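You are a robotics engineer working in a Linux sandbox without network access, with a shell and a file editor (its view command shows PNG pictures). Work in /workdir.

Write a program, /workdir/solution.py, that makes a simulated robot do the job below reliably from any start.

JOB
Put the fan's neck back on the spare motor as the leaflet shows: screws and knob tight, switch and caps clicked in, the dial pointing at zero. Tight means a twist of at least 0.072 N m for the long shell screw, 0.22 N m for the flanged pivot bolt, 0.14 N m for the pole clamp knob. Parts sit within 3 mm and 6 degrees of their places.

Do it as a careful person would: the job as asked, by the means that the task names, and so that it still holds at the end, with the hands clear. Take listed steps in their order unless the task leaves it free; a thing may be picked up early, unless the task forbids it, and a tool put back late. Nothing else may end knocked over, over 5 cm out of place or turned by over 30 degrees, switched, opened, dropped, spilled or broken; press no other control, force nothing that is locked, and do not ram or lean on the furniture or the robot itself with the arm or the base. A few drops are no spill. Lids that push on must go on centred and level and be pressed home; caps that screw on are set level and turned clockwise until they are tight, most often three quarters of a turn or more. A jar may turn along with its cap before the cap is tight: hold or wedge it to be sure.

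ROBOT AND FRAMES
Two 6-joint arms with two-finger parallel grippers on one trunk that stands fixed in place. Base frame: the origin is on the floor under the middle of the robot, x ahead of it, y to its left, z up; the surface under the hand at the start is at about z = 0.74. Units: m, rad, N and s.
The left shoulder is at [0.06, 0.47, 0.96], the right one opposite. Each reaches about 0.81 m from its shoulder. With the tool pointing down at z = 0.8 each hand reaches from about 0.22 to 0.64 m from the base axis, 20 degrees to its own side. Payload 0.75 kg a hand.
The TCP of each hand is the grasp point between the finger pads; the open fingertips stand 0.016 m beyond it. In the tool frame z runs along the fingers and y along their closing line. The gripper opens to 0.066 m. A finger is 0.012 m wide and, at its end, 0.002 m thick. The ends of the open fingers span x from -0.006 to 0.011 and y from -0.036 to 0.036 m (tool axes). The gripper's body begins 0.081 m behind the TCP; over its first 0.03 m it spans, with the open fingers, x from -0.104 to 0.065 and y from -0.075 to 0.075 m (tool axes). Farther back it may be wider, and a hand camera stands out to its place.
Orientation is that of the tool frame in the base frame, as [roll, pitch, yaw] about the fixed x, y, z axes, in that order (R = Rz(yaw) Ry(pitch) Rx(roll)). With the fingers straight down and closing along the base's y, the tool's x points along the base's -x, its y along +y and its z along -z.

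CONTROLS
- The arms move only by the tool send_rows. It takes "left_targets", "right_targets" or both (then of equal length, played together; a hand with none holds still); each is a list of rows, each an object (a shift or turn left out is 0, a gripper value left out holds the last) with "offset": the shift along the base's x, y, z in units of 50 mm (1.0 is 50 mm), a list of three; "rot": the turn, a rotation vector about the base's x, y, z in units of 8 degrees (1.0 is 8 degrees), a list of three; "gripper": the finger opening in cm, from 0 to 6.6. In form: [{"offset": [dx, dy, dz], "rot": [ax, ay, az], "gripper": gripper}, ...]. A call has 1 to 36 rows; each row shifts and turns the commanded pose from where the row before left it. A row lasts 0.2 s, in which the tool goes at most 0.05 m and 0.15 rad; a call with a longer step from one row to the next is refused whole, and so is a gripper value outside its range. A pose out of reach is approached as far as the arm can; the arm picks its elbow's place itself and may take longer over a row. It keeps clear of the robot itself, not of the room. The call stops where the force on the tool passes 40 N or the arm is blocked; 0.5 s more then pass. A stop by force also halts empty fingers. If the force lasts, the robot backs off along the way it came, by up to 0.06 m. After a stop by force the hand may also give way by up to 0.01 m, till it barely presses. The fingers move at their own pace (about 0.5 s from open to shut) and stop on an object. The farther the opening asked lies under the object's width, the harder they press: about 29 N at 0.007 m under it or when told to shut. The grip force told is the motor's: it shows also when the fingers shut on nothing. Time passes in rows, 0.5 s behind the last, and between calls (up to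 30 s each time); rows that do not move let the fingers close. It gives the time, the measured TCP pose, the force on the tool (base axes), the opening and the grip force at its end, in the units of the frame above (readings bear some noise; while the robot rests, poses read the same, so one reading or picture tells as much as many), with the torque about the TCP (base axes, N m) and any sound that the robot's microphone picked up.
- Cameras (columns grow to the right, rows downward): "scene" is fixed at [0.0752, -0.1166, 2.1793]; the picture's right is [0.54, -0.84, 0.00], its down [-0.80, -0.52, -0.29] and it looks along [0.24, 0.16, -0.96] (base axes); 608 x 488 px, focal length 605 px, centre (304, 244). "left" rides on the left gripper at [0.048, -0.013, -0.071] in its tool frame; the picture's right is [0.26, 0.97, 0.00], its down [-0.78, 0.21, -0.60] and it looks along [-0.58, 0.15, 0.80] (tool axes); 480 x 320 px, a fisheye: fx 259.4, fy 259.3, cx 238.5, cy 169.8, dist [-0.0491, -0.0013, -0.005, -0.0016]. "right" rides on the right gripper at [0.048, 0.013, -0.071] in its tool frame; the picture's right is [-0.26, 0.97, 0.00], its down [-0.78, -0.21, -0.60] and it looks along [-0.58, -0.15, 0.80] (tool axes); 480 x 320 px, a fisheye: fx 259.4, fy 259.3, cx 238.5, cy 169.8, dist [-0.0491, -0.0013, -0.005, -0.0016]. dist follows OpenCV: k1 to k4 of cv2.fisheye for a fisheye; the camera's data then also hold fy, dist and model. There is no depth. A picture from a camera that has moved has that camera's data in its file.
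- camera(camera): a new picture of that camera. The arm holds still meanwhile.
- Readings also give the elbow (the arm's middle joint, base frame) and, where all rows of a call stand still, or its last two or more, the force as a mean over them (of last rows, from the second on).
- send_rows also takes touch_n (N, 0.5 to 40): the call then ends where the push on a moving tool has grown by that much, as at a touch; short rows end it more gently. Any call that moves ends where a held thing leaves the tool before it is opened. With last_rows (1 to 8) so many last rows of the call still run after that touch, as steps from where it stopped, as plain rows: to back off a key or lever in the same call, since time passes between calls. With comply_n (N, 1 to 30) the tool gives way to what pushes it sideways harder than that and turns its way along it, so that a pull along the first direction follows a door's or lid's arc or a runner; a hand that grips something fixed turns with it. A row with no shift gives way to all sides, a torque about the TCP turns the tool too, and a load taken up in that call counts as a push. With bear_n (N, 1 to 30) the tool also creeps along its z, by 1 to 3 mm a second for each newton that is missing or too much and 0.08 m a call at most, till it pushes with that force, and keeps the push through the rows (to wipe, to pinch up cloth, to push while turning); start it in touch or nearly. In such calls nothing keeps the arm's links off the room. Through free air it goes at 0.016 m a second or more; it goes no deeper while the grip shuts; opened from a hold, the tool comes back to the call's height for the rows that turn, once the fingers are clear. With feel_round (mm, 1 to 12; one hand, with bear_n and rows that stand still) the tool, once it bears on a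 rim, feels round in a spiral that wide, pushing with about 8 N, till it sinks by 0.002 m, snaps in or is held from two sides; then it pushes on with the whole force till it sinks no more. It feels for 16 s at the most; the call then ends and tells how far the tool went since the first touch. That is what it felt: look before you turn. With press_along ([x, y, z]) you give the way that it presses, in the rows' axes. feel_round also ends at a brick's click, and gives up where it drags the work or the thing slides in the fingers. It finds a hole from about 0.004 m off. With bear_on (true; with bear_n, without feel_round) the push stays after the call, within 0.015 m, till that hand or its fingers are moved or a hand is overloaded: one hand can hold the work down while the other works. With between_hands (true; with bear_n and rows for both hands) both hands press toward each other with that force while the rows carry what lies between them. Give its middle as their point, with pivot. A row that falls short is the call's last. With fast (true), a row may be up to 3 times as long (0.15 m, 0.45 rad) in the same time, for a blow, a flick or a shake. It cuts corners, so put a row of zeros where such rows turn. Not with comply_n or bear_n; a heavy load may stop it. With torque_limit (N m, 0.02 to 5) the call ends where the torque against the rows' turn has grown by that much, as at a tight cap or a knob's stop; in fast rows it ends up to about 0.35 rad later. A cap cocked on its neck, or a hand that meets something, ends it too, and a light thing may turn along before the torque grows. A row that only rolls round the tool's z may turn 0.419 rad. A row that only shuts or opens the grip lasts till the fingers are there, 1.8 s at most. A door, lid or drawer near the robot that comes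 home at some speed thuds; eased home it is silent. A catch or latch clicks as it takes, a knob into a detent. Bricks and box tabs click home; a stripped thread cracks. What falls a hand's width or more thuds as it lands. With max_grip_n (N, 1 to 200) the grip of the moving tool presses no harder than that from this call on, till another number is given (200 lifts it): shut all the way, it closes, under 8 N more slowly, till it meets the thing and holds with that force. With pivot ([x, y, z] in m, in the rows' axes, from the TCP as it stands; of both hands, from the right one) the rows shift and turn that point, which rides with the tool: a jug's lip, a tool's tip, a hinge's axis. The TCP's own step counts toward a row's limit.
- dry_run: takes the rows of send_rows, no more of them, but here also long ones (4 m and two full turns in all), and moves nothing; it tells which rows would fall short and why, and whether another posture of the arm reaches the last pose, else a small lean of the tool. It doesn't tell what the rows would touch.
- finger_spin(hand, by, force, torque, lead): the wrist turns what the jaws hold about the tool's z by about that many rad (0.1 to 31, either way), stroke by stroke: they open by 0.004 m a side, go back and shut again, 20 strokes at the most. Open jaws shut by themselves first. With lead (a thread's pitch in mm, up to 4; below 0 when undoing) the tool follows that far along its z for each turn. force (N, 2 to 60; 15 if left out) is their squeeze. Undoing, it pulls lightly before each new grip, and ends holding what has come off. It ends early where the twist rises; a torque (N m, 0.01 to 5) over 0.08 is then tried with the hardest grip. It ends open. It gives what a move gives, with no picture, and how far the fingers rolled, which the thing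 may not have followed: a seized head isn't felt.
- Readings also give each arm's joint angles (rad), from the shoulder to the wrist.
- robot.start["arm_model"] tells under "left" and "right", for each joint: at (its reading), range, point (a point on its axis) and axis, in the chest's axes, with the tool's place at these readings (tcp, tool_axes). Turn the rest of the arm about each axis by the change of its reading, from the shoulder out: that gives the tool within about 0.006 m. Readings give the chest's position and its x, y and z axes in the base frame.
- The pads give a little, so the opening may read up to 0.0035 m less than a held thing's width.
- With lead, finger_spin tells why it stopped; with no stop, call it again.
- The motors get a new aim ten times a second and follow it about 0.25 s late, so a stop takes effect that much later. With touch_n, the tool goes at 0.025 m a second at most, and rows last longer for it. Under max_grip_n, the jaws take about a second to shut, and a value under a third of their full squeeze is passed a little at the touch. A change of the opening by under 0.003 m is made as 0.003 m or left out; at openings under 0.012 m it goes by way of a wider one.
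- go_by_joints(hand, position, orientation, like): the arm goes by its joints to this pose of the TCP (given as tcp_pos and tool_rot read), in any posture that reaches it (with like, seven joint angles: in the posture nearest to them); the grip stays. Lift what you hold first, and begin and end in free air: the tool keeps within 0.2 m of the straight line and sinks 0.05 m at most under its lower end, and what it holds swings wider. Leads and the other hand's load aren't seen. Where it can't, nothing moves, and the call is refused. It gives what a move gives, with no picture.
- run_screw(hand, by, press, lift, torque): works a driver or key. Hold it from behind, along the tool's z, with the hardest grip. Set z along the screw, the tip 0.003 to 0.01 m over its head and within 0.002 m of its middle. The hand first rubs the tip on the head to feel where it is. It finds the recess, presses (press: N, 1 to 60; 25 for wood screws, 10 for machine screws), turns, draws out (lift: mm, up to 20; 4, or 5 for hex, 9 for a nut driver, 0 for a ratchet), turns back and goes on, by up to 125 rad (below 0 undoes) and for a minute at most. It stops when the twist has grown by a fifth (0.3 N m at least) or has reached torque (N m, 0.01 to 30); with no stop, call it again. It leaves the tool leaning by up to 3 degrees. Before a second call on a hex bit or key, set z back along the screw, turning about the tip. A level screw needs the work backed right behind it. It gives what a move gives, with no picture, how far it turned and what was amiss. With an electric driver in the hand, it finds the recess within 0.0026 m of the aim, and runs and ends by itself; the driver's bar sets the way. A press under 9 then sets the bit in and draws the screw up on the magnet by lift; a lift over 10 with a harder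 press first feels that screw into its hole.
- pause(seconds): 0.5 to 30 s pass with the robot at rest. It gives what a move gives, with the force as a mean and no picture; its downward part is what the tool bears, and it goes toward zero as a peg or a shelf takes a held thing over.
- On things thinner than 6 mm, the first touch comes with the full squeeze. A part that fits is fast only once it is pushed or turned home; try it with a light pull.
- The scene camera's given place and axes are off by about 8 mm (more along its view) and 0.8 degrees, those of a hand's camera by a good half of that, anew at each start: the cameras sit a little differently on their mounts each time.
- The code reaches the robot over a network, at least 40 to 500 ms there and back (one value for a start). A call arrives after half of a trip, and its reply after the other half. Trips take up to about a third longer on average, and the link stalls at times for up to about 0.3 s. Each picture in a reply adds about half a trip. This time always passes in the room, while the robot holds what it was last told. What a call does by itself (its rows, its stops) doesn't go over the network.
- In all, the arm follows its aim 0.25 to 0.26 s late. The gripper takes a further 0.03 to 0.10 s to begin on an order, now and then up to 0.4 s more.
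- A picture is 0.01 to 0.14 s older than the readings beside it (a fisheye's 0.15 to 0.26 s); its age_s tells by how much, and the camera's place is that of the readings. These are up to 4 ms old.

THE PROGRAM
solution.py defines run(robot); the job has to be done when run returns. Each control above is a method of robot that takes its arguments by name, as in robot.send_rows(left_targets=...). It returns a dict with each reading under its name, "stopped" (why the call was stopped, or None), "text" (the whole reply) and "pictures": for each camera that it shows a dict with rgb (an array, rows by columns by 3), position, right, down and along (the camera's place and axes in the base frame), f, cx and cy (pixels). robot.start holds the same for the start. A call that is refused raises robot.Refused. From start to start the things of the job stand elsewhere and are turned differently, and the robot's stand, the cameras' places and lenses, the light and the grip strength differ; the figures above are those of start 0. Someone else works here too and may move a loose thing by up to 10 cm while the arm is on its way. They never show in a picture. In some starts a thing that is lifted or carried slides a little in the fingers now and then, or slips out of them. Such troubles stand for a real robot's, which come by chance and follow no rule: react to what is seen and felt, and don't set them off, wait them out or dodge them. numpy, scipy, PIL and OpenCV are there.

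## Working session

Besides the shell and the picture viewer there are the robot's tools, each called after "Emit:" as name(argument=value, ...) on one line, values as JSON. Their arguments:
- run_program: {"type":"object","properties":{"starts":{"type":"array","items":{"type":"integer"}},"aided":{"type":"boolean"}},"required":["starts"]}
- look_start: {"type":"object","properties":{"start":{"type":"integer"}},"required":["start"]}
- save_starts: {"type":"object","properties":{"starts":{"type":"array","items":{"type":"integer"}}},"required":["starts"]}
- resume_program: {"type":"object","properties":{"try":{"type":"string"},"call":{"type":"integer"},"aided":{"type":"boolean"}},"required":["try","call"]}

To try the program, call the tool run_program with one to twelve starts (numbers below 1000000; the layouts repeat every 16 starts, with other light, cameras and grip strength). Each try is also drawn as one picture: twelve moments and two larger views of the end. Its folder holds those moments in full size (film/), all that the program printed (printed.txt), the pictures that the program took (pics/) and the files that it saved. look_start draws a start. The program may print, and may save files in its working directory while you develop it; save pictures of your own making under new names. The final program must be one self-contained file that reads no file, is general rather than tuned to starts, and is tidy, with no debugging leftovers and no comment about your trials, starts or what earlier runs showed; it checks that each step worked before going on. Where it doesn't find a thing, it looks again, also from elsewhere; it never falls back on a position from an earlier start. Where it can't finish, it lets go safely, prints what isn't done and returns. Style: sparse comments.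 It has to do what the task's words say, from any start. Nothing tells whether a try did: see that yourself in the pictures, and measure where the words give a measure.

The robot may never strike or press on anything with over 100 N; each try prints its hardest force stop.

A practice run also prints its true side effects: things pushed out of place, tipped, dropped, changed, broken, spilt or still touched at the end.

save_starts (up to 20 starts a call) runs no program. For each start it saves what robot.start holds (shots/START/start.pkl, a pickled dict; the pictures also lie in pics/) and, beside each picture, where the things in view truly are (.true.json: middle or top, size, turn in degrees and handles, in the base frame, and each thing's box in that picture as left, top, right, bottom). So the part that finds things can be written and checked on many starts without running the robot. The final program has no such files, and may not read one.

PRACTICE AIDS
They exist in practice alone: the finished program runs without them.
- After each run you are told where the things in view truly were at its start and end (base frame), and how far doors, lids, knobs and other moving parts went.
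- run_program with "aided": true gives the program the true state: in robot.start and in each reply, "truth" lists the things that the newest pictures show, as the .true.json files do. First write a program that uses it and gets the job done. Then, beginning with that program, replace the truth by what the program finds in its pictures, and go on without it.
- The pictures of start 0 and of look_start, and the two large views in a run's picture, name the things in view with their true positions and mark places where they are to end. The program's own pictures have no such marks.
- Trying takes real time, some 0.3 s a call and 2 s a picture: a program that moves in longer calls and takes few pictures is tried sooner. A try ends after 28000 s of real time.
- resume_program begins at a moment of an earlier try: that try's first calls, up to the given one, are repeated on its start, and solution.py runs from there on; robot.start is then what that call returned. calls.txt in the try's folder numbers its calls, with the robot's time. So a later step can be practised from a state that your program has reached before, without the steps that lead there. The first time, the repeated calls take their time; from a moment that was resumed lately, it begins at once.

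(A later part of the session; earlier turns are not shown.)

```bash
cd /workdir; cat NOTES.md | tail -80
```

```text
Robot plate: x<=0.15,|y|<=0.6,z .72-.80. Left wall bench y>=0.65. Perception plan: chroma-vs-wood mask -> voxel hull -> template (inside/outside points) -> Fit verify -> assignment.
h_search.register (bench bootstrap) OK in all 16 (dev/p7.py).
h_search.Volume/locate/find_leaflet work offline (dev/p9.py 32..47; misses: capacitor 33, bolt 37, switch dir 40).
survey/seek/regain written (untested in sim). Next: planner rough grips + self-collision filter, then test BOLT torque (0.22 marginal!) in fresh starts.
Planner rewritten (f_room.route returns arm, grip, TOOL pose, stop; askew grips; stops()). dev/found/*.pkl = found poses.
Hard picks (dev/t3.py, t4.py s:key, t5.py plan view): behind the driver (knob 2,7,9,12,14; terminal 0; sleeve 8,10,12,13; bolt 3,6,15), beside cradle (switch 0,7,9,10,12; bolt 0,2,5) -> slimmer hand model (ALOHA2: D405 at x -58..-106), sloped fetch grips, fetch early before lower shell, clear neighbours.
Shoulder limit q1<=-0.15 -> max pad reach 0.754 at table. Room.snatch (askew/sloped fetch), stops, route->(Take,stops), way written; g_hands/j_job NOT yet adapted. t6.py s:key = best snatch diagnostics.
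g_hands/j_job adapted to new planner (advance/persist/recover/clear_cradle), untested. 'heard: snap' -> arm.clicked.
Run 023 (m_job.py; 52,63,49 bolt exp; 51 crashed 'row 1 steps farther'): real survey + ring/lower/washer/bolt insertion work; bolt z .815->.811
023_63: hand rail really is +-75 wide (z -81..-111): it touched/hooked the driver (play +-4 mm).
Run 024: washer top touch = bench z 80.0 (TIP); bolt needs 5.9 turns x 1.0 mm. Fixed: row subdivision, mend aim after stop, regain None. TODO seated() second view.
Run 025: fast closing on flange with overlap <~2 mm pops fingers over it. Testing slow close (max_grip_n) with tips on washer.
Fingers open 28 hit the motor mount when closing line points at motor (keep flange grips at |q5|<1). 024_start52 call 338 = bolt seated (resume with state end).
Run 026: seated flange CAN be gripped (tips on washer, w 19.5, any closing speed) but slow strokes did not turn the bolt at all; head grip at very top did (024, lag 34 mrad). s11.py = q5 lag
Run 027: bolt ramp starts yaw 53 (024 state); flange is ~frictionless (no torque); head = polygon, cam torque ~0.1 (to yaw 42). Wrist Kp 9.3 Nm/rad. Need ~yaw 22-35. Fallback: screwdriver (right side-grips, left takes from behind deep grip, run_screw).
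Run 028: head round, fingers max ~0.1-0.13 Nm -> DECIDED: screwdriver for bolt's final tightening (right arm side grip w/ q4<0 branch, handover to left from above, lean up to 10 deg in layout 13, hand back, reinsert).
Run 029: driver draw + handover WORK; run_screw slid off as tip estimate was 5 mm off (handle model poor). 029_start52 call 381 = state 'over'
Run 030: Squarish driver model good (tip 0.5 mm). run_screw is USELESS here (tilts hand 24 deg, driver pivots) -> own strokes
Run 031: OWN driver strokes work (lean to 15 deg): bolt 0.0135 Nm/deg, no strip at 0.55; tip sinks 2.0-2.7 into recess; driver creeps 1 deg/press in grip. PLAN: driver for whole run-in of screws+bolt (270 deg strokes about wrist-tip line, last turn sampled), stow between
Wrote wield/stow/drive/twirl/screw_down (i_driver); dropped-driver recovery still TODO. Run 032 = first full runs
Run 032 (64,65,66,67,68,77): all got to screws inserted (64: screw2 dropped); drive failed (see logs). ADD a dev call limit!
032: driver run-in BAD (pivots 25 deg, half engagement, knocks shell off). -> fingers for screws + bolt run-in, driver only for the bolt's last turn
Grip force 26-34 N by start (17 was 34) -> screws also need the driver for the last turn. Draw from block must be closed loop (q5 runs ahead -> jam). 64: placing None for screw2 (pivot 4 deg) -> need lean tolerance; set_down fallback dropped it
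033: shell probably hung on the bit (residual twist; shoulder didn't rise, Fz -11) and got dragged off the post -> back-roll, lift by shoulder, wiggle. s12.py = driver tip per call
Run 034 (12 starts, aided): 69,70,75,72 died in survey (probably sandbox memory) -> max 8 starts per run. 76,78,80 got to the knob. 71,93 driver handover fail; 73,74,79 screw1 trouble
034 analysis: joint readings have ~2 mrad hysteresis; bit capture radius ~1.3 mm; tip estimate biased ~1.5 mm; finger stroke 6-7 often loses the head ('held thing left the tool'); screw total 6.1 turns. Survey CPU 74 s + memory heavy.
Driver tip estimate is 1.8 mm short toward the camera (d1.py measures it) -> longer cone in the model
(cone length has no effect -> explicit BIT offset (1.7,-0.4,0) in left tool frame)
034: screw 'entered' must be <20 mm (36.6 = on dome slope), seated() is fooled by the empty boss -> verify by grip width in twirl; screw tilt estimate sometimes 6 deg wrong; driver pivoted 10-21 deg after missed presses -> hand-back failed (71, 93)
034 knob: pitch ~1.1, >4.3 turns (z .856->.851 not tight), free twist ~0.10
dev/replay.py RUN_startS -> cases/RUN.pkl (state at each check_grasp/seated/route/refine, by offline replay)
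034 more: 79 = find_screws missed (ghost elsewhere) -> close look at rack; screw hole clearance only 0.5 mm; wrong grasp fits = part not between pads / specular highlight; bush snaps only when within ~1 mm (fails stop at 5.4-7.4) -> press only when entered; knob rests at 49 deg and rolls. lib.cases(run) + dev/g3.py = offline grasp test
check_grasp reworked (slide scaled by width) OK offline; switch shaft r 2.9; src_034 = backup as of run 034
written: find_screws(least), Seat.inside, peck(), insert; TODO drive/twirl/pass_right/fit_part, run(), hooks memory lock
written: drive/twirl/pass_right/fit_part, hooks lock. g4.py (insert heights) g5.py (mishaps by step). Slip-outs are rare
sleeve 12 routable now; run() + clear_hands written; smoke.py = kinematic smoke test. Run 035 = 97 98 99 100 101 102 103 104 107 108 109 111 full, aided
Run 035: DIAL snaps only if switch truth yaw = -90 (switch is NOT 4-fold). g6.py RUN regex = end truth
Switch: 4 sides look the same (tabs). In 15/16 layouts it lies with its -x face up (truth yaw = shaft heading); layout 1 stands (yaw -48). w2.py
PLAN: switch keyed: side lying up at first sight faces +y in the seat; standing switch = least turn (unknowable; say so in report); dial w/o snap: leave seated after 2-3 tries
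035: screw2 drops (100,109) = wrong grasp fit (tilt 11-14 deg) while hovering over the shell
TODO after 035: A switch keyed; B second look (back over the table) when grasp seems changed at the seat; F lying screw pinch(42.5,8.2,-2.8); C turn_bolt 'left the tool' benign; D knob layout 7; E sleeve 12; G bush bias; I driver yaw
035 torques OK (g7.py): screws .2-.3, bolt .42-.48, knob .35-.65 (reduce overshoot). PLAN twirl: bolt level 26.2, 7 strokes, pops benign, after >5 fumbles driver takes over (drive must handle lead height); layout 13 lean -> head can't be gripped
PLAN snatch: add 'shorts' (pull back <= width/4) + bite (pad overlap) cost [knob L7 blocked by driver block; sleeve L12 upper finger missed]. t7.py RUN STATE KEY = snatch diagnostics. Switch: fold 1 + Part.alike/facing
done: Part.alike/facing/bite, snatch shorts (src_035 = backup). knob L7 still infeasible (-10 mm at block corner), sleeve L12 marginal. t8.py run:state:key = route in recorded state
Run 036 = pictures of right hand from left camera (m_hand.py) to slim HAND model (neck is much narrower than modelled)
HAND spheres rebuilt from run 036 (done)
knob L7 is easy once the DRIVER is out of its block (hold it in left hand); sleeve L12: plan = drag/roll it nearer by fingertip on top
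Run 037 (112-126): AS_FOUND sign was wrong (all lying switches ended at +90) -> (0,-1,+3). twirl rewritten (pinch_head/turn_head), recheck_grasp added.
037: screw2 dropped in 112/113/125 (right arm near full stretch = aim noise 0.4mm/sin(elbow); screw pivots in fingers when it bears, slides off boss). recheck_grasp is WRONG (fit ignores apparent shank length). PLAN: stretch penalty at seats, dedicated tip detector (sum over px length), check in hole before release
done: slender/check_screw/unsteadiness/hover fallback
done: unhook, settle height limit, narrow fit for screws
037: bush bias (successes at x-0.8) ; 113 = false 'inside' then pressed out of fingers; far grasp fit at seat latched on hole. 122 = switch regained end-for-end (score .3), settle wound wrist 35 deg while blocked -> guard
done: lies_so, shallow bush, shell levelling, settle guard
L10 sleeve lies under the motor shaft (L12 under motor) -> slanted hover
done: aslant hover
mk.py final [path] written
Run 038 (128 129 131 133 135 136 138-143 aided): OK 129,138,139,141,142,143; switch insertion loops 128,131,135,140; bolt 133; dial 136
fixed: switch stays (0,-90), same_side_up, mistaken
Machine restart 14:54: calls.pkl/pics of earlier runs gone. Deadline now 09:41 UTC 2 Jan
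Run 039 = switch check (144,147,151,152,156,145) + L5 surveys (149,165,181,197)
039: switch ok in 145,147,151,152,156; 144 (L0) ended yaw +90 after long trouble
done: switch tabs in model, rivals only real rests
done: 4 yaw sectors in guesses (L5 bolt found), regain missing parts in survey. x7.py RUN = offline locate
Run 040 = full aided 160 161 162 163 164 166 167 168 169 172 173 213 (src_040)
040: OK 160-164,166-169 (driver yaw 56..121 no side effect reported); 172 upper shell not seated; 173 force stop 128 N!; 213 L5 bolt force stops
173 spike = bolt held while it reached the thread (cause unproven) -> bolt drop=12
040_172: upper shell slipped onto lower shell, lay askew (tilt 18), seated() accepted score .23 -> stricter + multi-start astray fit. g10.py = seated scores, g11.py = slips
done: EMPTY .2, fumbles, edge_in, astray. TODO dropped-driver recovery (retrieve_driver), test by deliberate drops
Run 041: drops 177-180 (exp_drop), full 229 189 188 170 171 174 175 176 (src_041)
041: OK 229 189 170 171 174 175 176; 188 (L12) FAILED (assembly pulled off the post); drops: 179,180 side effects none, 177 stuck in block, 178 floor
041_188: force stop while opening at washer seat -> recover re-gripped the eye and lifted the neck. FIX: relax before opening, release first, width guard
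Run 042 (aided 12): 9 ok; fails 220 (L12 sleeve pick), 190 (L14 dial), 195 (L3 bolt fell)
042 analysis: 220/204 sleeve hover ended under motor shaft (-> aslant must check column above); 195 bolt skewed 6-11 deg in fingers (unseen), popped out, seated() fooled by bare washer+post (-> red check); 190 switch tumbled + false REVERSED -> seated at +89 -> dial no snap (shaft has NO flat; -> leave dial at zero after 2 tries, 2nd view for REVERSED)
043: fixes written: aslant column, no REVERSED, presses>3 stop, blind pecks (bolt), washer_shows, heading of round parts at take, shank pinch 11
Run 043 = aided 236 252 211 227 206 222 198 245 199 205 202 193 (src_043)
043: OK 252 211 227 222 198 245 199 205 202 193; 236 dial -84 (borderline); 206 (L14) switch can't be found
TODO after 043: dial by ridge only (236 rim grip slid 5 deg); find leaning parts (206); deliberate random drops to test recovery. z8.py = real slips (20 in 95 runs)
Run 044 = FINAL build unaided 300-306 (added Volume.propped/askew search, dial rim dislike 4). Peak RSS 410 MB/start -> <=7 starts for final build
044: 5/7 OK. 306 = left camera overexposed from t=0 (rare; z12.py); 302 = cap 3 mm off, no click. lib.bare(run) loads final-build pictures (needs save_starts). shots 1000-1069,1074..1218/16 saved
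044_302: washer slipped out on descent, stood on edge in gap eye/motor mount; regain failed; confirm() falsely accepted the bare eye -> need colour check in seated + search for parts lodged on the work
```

```bash
cd /workdir; cat src/h_search.py
```

```text
# ---------------------------------------------------------------- looking for things

HIGH_VIEWS = ((0.33, 0.20, -10, 15), (0.42, 0.36, -80, 10), (0.50, 0.22, -150, 25), (0.33, 0.06, 40, 10))
# The switch takes the dial one way round only, but its four sides look alike. Its zero is taken to be on the side that it lies on,
# or if it stands, on the side that needs the least turn. Its x axis points away from that side.
AS_FOUND = np.outer([0, -1, 3, 0], [1, 0, 0, 0])
# What a fit has to be worth.
LIKELY, SURE = 1.25, 2.1


def pointing(T, pictures):
    """The dial's pose, turned so that its x axis lies along the white stripe."""
    turns = spun(2, np.arange(0, 360, 3) * DEG)
    spokes = (T @ turns @ np.array([[r * MM, 0, 23 * MM, 1] for r in (6, 8, 10, 12, 14)]).T).transpose(0, 2, 1)[..., :3]
    brightness = np.zeros(len(turns))
    for picture in pictures:
        uv = picture.project(apply(inv(picture.T), spokes)).astype("f4")
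        blue = cv2.remap(picture.rgb, uv, None, cv2.INTER_LINEAR)[..., 2].astype(float)
        brightness += np.median(blue - np.maximum(np.roll(blue, 7, 0), np.roll(blue, -7, 0)), 1)
    return T @ turns[brightness.argmax()]


def likeness(tints, colour):
    return 1 / (1 + (((tints[..., 1:] - colour) / [0.3, 1.5]) ** 2).sum(-1) ** 2)


def template(shape, rest):
    """Points in a resting shape, and points of free air beside it; thin limbs get more than their share."""
    step = np.clip(shape.radius / 20, 1.2 * MM, 2.5 * MM)
    corners = apply(rest, list(itertools.product(*zip(shape.low, shape.high))))
    plan = lattice(corners.min(0) - 9 * MM, corners.max(0) + 9 * MM, step) * [1, 1, 0]
    points = plan[:, :, None] + np.arange(step / 2, corners[:, 2].max(), step)[:, None] * EZ
    solid = shape.distance(apply(inv(rest), points)) < 0
    aside = ndimage.distance_transform_edt(~solid.any(2))[..., None] * step
    beside = (aside > 3.5 * MM) & (ndimage.distance_transform_edt(~solid) * step < 7.5 * MM)
    bulk = ndimage.gaussian_filter(solid * 1.0, 4 * MM / step)
    order = np.random.default_rng(0).exponential(size=solid.shape) * np.where(solid, bulk, 1)
    return [points[where][order[where].argsort()[:int(4000 * shape.radius)]] for where in (solid, beside)]


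@functools.cache
def templates(part):
    rests = [pose(apply(rest, part.shape.middle) * [-1, -1, 0]) @ rest for rest in part.rests]
    return [(rest, template(part.shape, rest)) for rest in rests]


class Volume:
    """Voxels over the table, with the share to which pictures show something there, its redness and its brightness."""

    STEP, LEVELS = 2.5 * MM, 30

    def __init__(self, ground, pictures, wood, pale, things):
        """Before the wood anything shows, before the pale things only what is dark or red."""
        self.ground, self.views = ground, []
        for picture in pictures:
            depth = picture.depth_map([wood, *pale], things)
            bare_wood = picture.depth_map([wood], things) if pale else depth
            _, bare, far = picture.pixels(ground[::4, ::4].reshape(-1, 3), bare_wood)
            if len(far) > 30:
                tints = picture.tints(bare)
                tints[..., 0] *= (bare_wood > 0) | (tints[..., 1] > 0.15) | (tints[..., 2] < -1.1)
                self.views.append((picture, depth, tints))
        rough = self.sample(ground[::2, ::2, None] + np.array([3, 10, 20])[:, None] * MM * EZ)[..., 0].max(-1)
        rough = cv2.resize(rough, None, fx=2, fy=2)[:ground.shape[0], :ground.shape[1]]
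        near = ndimage.distance_transform_edt(rough < 0.2) * self.STEP + (ground[..., 2] > TABLE + 47 * MM)
        self.places = np.c_[np.argwhere(near < 10 * MM), ((ground[near < 10 * MM, 2] - TABLE) / self.STEP).round().astype(int)]
        feet = ground[near < 16 * MM] * [1, 1, 0] + TABLE * EZ
        self.voxels = np.zeros((*ground.shape[:2], self.LEVELS, 3), "f4")
        self.voxels[near < 16 * MM] = self.sample(feet[:, None] + (np.arange(self.LEVELS)[:, None] + 0.5) * self.STEP * EZ, 0.4)

    def sample(self, points, unseen=0.0):
        flat = points.reshape(-1, 3)
        sums, weights = np.zeros((len(flat), 3), "f4"), np.full(len(flat), 0.03, "f4")
        sums[:, 0] = weights * (1 - unseen) ** 2
        for picture, depth, tints in self.views:
            ids, pixels, far = picture.pixels(flat, depth)
            values, weight = tints[pixels], np.minimum(0.22 / far, 1) ** 3
            values[:, 0] = (1 - values[:, 0]) ** 2
            sums[ids] += values * weight[:, None]
            weights[ids] += weight
        sums /= weights[:, None]
        sums[:, 0] = 1 - np.sqrt(sums[:, 0])
        return sums.reshape(points.shape)

    def merits(self, part, points):
        """For each place, how well a template laid there agrees with what shows."""
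        strides = np.array([self.voxels.shape[1] * self.LEVELS, self.LEVELS, 1])
        voxels, places = self.voxels.reshape(-1, 3), (self.places @ strides)[:, None]
        inner, outer = (np.floor(p / self.STEP + [0.5, 0.5, 0]).astype(int) @ strides for p in points)
        first = voxels.take(places + inner[:16], 0, mode="clip").mean(1)
        merits = likeness(first, part.colour)
        likely = merits * first[:, 0] > 0.15
        inside, outside = (voxels.take(3 * (places[likely] + offsets), mode="clip").mean(1) for offsets in (inner, outer))
        merits[likely] *= inside - outside
        return merits * likely

    def guesses(self, part, count):
        """The likeliest poses of a part in each way that it can rest, each with its template."""
        for rest, points in templates(part) if len(self.places) else ():
            fold = part.fold if abs(rest[2, 2]) > 0.99 else 1
            yaws = np.arange(0, 360 / fold, 15 if part.shape.radius < 0.05 else 6)
            merits = np.array([self.merits(part, [apply(turn(EZ, yaw), p) for p in points]) for yaw in yaws])
            least = max(0.1, 0.35 * merits.max())
            for _ in range(count):
                i, j = np.unravel_index(merits.argmax(), merits.shape)
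                near = np.linalg.norm(self.places[:, :2] - self.places[j, :2], axis=1) * self.STEP < max(part.shape.radius, 22 * MM)
                for yaw in yaws[i] + np.array([0, 180, 90, -90] if fold == 1 else [0]):
                    i, j = np.unravel_index((merits * near * (np.abs(wrap(yaws - yaw)) < 40)[:, None]).argmax(), merits.shape)
                    if merits[i, j] > least and near[j]:
                        yield pose(self.ground[tuple(self.places[j, :2])]) @ turn(EZ, yaws[i]) @ rest, [apply(inv(rest), p) for p in points]
                merits[:, near] = 0

    def showing(self, point, count=4):
        """The pictures that show a point from nearest."""
        found = [p for p, depth, _ in self.views if len(p.pixels(point[None], depth)[0])]
        return sorted(found, key=lambda p: norm(p.T[:3, 3] - point))[:count]


class Search(Hands):
    def register(self, arm, pictures):
        """Finds the cradle in an arm's first pictures and calibrates the arm on it; tells whether they agree."""
        if self.bench.T is None:
            guesses = [pose(p) for p in lattice((0.43, -0.02), (0.56, 0.41), 0.06).reshape(-1, 3)]
        else:
            guesses = [self.bench.T @ shift(x, y) for x, y in ((0, 0), (30, 0), (-30, 0), (0, 30), (0, -30))]
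        for yaw in (0, -12, 12, -24, 24):
            fits = [(arm.compare(p, self.bench.shape, T @ turn(EZ, yaw), [], **WIDE_SEARCH), p) for p in pictures for T in guesses]
            fit, best = max(fits, key=lambda found: (found[0].score - 0.2) * found[0].count ** 0.5)
            note("register", fit.score, fit.count, np.array(sorted([f.score * 100 for f, _ in fits if f.count > 100])[::-1]))
            if fit.score > 0.3 and fit.count > 150:
                break
        else:
            return False
        first = self.bench.T is None
        if first:
            self.bench.T = pose([*fit.T[:2, 3], TABLE]) @ turn(EZ, heading(fit.T[:3, 0]))
        agreed = arm.learn(best, self.bench.T, fit) + sum(self.sight_bench(p) for p in pictures if p is not best)
        for _ in range(3 * first):
            self.bench.T = arm.recentre() @ self.bench.T
        self.driver.T = self.bench.T @ DRIVER_HOLE
        return agreed >= 3

    def volume(self, pictures, low, high, pale=()):
        return Volume(self.floor(lattice(low, high, Volume.STEP)), pictures, (self.wood, self.bench.T), pale, self.things())

    def find_leaflet(self, pictures):
        """Slides the leaflet's foot about till it covers no wood and has wood before and beside it."""
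        rough, self.leaflet.T = self.leaflet.T, None
        low = rough[:2, 3] - (0.2, 0.32)
        volume = self.volume(pictures, low, low + (0.36, 0.5))
        covered = volume.sample(volume.ground, 0.5)[..., 0]
        guesses = np.array([rough @ shift(x, y) @ turn(EZ, a) for x in range(-10, 150, 6) for y in range(-50, 70, 10) for a in range(-16, 17, 2)])
        merits = 0
        for sign, x, y in ((1, -90, -202), (-1, -103, -218)):
            points = np.vstack([line((x, y, 0), (x, 100, 0), 8), line((x, y, 0), (0, y, 0), 8)])[:, :3]
            cells = ((guesses[:, :2, :3] @ points.T + guesses[:, :2, 3:] - low[:, None]) / Volume.STEP).transpose(1, 0, 2)
            merits = merits + sign * ndimage.map_coordinates(covered, cells, order=0, cval=0.5).mean(1)
        note("leaflet", merits.max())
        self.leaflet.T, self.leaflet.sure = guesses[merits.argmax()] if merits.max() > 0.3 else rough, True

    def weigh(self, part, guesses, volume, askew=False):
        """Fits a part from each of the guesses, and tells what the passable fits are worth."""
        mm, degrees, blurs = (2.5, 7, (3, 2, 1)) if askew else ((2.5, 2.5, 0.7), (0.7, 0.7, 10), (2, 1))
        for T, (inner, outer) in guesses:
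            views = volume.showing(apply(T, part.shape.middle) + 8 * MM * EZ)
            if part is self.parts["dial"]:
                T = pointing(T, views)
            fit = Fit(part.shape, T, part.doubt(T, mm, degrees), views, self.things(), blurs)
            if fit.count > 90 and fit.score > 0.17:
                filled = volume.sample(apply(fit.T, np.vstack([inner, outer])), 0.4)[:, 0]
                merit = filled[:len(inner)].mean() - filled[len(inner):].mean()
                yield (fit.score - 0.12) * fit.count ** 0.3 + 2 * merit - askew, part, fit, views

    def identify(self, parts, volume):
        """Gives each of the parts the pose that the pictures bear out best, if any."""
        found = []
        for part in parts:
            guesses = list(volume.guesses(part, 3 + 24 // len(parts) if part.shape.radius < 0.05 else 3))
            for thing, hole in ((self.parts["knob"], KNOB_HOLE), (self.driver, DRIVER_HOLE)):
                if part is thing:
                    guesses += [(self.bench.T @ hole @ turn(EZ, a), template(part.shape, np.eye(4))) for a in (0, 22)]
            found += self.weigh(part, guesses, volume)
        note("found", found)
        for worth, part, fit, views in sorted(found, key=lambda f: -f[0]):
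            if part.T is None and worth > LIKELY and not self.clashes(part, fit.T):
                leaning = Fit(part.shape, fit.T, part.doubt(fit.T, (1.5, 1.5, 2.5), (12, 12, 5)), views, self.things(), (2, 1, 1))
                part.T, part.sure = part.facing(leaning.T if leaning.score > 1.2 * fit.score else fit.T, AS_FOUND), worth > SURE

    def slanted(self, part, volume, middle):
        """The poses about a point, at any slant, in which a part best fills what shows there and keeps out of other things."""
        def merits(poses):
            cells = ((points @ poses[:, :3, :3].transpose(0, 2, 1) + poses[:, None, :3, 3] - cube[0, 0, 0]) / step for points in (inner, outer))
            inside, outside = (ndimage.map_coordinates(v, c.transpose(2, 0, 1), order=0).mean(1) for v, c in zip((shown - solid, shown), cells))
            return inside - outside

        def shaken(poses, mm, turns):
            poses = poses @ pose(part.shape.middle) @ turns @ pose(-part.shape.middle)
            poses[:, :3, 3] += self.random.normal(0, mm * MM, (len(poses), 3))
            return poses

        (rest, points), step, size = templates(part)[0], part.shape.radius / 14, part.shape.radius / MM
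        inner, outer = (apply(inv(rest), p[:100]) for p in points)
        cube = middle + (np.indices((56, 56, 56)).transpose(1, 2, 3, 0) - 28) * step
        solid = np.minimum(self.distance(cube, self.things(), 0.0), cube[..., 2] - TABLE) < -1 * MM
        shown = volume.sample(cube, 0.4)[..., 0] * ~solid
        yaws, heights, rolls = self.random.uniform(-1, 1, (3, 12000))
        poses = shaken(pose(middle - part.shape.middle), size / 4, spun(2, np.pi * yaws) @ spun(1, np.arccos(heights)) @ spun(2, np.pi * rolls))
        poses = poses[merits(poses).argsort()[-300:]]
        for _ in range(25):
            a, b, c = self.random.normal(0, 5 * DEG, (3, len(poses)))
            tried = shaken(poses, size / 25, spun(0, a) @ spun(1, b) @ spun(2, c))
            poses = np.where((merits(tried) > merits(poses))[:, None, None], tried, poses)
        return [(T, (inner, outer)) for T in poses[merits(poses).argsort()[:-150:-2]]]

    def rummage(self, part, pictures, low, high):
        """Looks for a part that may be propped on something or lie on the work itself, where most of its colour shows."""
        shells = [(p.shape, p.T) for p in self.parts.values() if p.fitted and p.colour == WHITE]
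        before, part.T = part.T, None
        volume = self.volume(pictures, low, high, [(self.bench.shape, self.bench.T), *shells] * (part.colour[1] < 0))
        points = lattice(low, high, 5 * MM)[:, :, None] + np.arange(2.5, 160, 5)[:, None] * MM * EZ
        gaps = np.minimum(self.distance(points, self.things()), points[..., 2] - TABLE)
        near, amount, found = (gaps > 0) & (gaps < part.shape.radius), np.zeros(gaps.shape), []
        tints = volume.sample(points[near])
        amount[near] = tints[:, 0] ** 2 * likeness(tints, part.colour)
        amount = ndimage.gaussian_filter(amount, part.shape.radius / (15 * MM))
        for _ in range(2):
            middle = points[np.unravel_index(amount.argmax(), amount.shape)]
            note("peak", middle, amount.max())
            found += self.weigh(part, self.slanted(part, volume, middle), volume, askew=True)
            amount[np.linalg.norm(points - middle, axis=-1) < 1.5 * part.shape.radius] = 0
        note("found", found)
        worth, _, fit, _ = max(found, key=lambda f: f[0], default=(0, part, None, ()))
        part.T, part.sure = (part.facing(fit.T, AS_FOUND), worth > SURE) if worth > LIKELY else (before, False)

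    def locate(self, pictures, low, high):
        """Looks in a patch of the table for all parts that have no pose: the big ones first, the faint steel ones last."""
        for wanted in ((WHITE,), (BLACK, GREY, RED, BROWN, ORANGE), (STEEL,)):
            parts, before = [], None
            while parts != before:
                before, parts = parts, [p for p in (*self.parts.values(), self.driver) if p.T is None and p.colour in wanted]
                if parts and parts != before:
                    self.identify(parts, self.volume(pictures, low, high))
        for part in (*self.parts.values(), self.driver):
            if part.strayed and (part.T is None or not part.sure):
                self.rummage(part, pictures, low, high)

    def find_screws(self, pictures, least):
        """Looks for the screws in their rack."""
        for key, hole in SCREW_HOLES.items():
            part, T = self.parts[key], self.bench.T @ hole
            if part.T is None:
                nearest = sorted(pictures, key=lambda p: -len(p.visible(part.shape, T, self.things())))[:4]
                fit = Fit(part.shape, T, part.doubt(T, 0.7, 0.5), nearest, self.things(), (2, 1))
                note("rack", fit.score, fit.count)
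                if fit.score >= least:
                    part.T, part.sure = T, fit.score > 0.25

    def clashes(self, part, T):
        """Whether a part at that pose would share its place with another."""
        def covers(a, A, b, B):
            gap = apply(inv(A) @ B, b.middle) - a.middle
            return norm(gap) < 12 * MM or (np.abs(gap) < 0.4 * (a.high - a.low)).all()

        others = [(p.shape, p.T) for p in self.parts.values() if p.T is not None and p.shape.radius < 0.05]
        return any(covers(part.shape, T, *other) or covers(*other, part.shape, T) for other in others)

    def floor(self, points):
        """The points, moved up or down onto the table or the fixture that stands there."""
        local = apply(inv(self.bench.T), points.reshape(-1, 3)) * [1, 1, 0]
        origin = local.mean(0) + 8 * EZ
        rays = unit(local - origin)
        depth = np.minimum(self.bench.shape.hit(origin, rays), -8 / rays[:, 2])
        return apply(self.bench.T, origin + rays * depth[:, None]).reshape(points.shape)

    def viewpoints(self, low, high, count=220):
        """Pairs of an arm and joint values from which its camera can safely look down on a patch."""
        found = []
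        for arm in self.free_arms():
            draws = self.random.uniform([*low - 0.06, TABLE + 0.08, -np.pi, -0.5, -0.45], [*high + 0.03, TABLE + 0.25, np.pi, 0.8, 0.45], (3000, 6))
            tools = spun(2, draws[:, 3]) @ spun(1, draws[:, 4]) @ spun(0, draws[:, 5]) @ DOWN
            tools[:, :3, 3] = draws[:, :3]
            q = arm.joints(tools)
            q = q[arm.allows(q) & (arm.stretch(q) < REACH - 15 * MM) & (np.abs(q[:, 5]) < 2.6) & (np.abs(q[:, 3]) < 1)][:2 * count]
            if len(q):
                found += [(arm, v) for v in q[self.clearance(arm, q, WIDEST, self.things(), enough=30 * MM) > 29 * MM][:count]]
        return found

    def coverage(self, arm, q, cells, sharp):
        """How well a picture from there would show each of the cells: fully from the distance `sharp` or nearer."""
        picture = copy.copy(arm.lens)
        picture.q, picture.width, picture.blockers = q, WIDEST, []
        arm.place(picture)
        X, rays = apply(inv(picture.T), cells), cells - picture.T[:3, 3]
        distance = np.linalg.norm(X, axis=1)
        worth = np.minimum((sharp / distance) ** 2, 1) * -rays[:, 2] / distance * picture.inside(picture.project(X), 20) * (distance < 0.42)
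        ids = np.flatnonzero(worth)
        for aside in (-6 * MM, 6 * MM):
            worth[ids] *= ~picture.hidden(X[ids] + aside * EX, self.things(self.leaflet))
        return worth

    def tour(self, cells, need, count, sharp):
        """Takes pictures that between them show the cells in need, and lessens the need by what they show."""
        pool = self.viewpoints(cells[need > 0, :2].min(0), cells[need > 0, :2].max(0))
        worths = np.array([self.coverage(arm, q, cells, sharp) for arm, q in pool])
        eyes = np.array([arm.eye(q)[:3, 3] for arm, q in pool])
        chosen, fresh, pictures = [], np.ones(len(pool)), []
        for _ in range(min(count, len(pool))):
            best = int(((worths @ need + 1e-6) * fresh).argmax())
            chosen.append(pool[best])
            need *= 1 - 0.7 * worths[best]
            fresh = np.minimum(fresh, np.linalg.norm(eyes - eyes[best], axis=1) / 0.1)
        while chosen:
            chosen.sort(key=lambda view: (view[0] is not self.busy, np.abs(view[1] - view[0].q) @ [3, 3, 3, 1, 1, 1]))
            arm, q = chosen.pop(0)
            with contextlib.suppress(Trouble):
                self.go(arm, arm.true(q), WIDEST)
            pictures.append(self.look(arm))
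        for picture in pictures:
            picture.arm.place(picture)
        return pictures

    def patch(self, middle, size):
        """The corners of a square about a point, cut to the part of the table where things can lie, and cells on it."""
        corners = apply(self.bench.T, np.array([[TOP[0][0], -620, 0], [230, 540, 0]]) * MM)[:, :2]
        middle = np.clip(middle[:2], *corners)
        low, high = np.clip([middle - size, middle + size], *corners)
        cells = self.floor(lattice(low, high, 0.01 + 0.01 * min(size, 0.6))).reshape(-1, 3)
        return low, high, cells[cells[:, 2] < TABLE + 47 * MM] + 8 * MM * EZ

    def seek(self, wanted, middle, size, count, pictures=()):
        """Looks over a patch till the wanted parts are found, then more closely at whatever else shows there."""
        low, high, cells = self.patch(middle, size)
        need = np.exp(-(np.linalg.norm(cells - middle, axis=1) / size) ** 2)
        pictures = [*pictures, *self.tour(cells, need, count, 0.25)]
        if not self.leaflet.sure:
            self.find_leaflet(pictures)
        for again in (True, True, False):
            for picture in pictures:
                picture.arm.place(picture)
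            self.find_screws(pictures, 0 if again else 0.2)
            self.locate(pictures, low, high)
            doubtful = [part for part in wanted if part.T is None or not part.sure]
            if not again or not doubtful:
                break
            if all(part.T is not None for part in doubtful):
                spots = np.array([apply(part.T, part.shape.middle) + 5 * MM * EZ for part in doubtful])
                pictures += self.tour(spots, np.ones(len(spots)), 1 + len(spots), 0.14)
                for part in doubtful:
                    part.T = None
                self.find_screws(pictures, 0.2)
                self.locate(pictures, low, high)
                if all(part.T is not None for part in doubtful):
                    break
            unexplained = self.volume(pictures, low, high).voxels[..., 0].max(2)
            index = ((cells[:, :2] - low) / Volume.STEP).T
            need += ndimage.map_coordinates(ndimage.maximum_filter(unexplained, 5), index, order=0) > 0.45
            pictures += self.tour(cells, need, 2 + count // 3, 0.18)
        return all(part.T is not None for part in wanted)

    def regain(self, part):
        """Finds a part that has been moved or dropped, and checks on its loose neighbours."""
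        middle, part.strayed = apply(self.bench.T if part.T is None else part.T, part.shape.middle), True
        for size, count in ((0.14, 3), (0.3, 6), (1.2, 14)):
            low, high, _ = self.patch(middle, size)
            before = {p: p.T for p in (part, *self.parts.values())
                      if p is part or p.T is not None and not p.fitted and np.all((p.T[:2, 3] > low + 0.03) & (p.T[:2, 3] < high - 0.03))}
            for p in before:
                p.T = None
            found = self.seek([part], middle, size, count)
            for p, T in before.items():
                p.T = T if p.T is None else p.facing(p.T, AS_FOUND if T is None else T)
            if found:
                return
        raise Trouble(f"the {part.name} can't be found")

    def survey(self):
        """Calibrates both arms on the cradle and finds all parts."""
        for arm in self.arms:
            arm.jump(self.parked(arm))
        pictures = self.calibrate(self.arms[0], 1) + self.calibrate(self.arms[1], -1)
        self.leaflet.T = self.bench.T @ shift(140, 340)
        self.seek(list(self.parts.values()), apply(self.bench.T, [-0.08, -0.15, 0]), 0.75, 14, pictures)
        for part in self.parts.values():
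            if part.T is None:
                with contextlib.suppress(Trouble):
                    self.regain(part)

    def calibrate(self, arm, side):
        known = self.bench.T
        for aside in (0, -0.05, 0.05):
            pictures = []
            for x, y, yaw, lean in HIGH_VIEWS:
                self.go(arm, pose([x, side * (y + aside), TABLE + 0.28]) @ turn(EZ, side * yaw + 400 * aside) @ turn(EY, lean) @ DOWN, WIDEST)
                pictures.append(arm.picture())
                arm.sight_fingers(pictures[-1])
            for picture in pictures:
                arm.place(picture)
            if self.register(arm, pictures):
                return pictures
            arm.forget()
            self.bench.T = known
        raise Trouble("the cradle with the motor can't be found")
```

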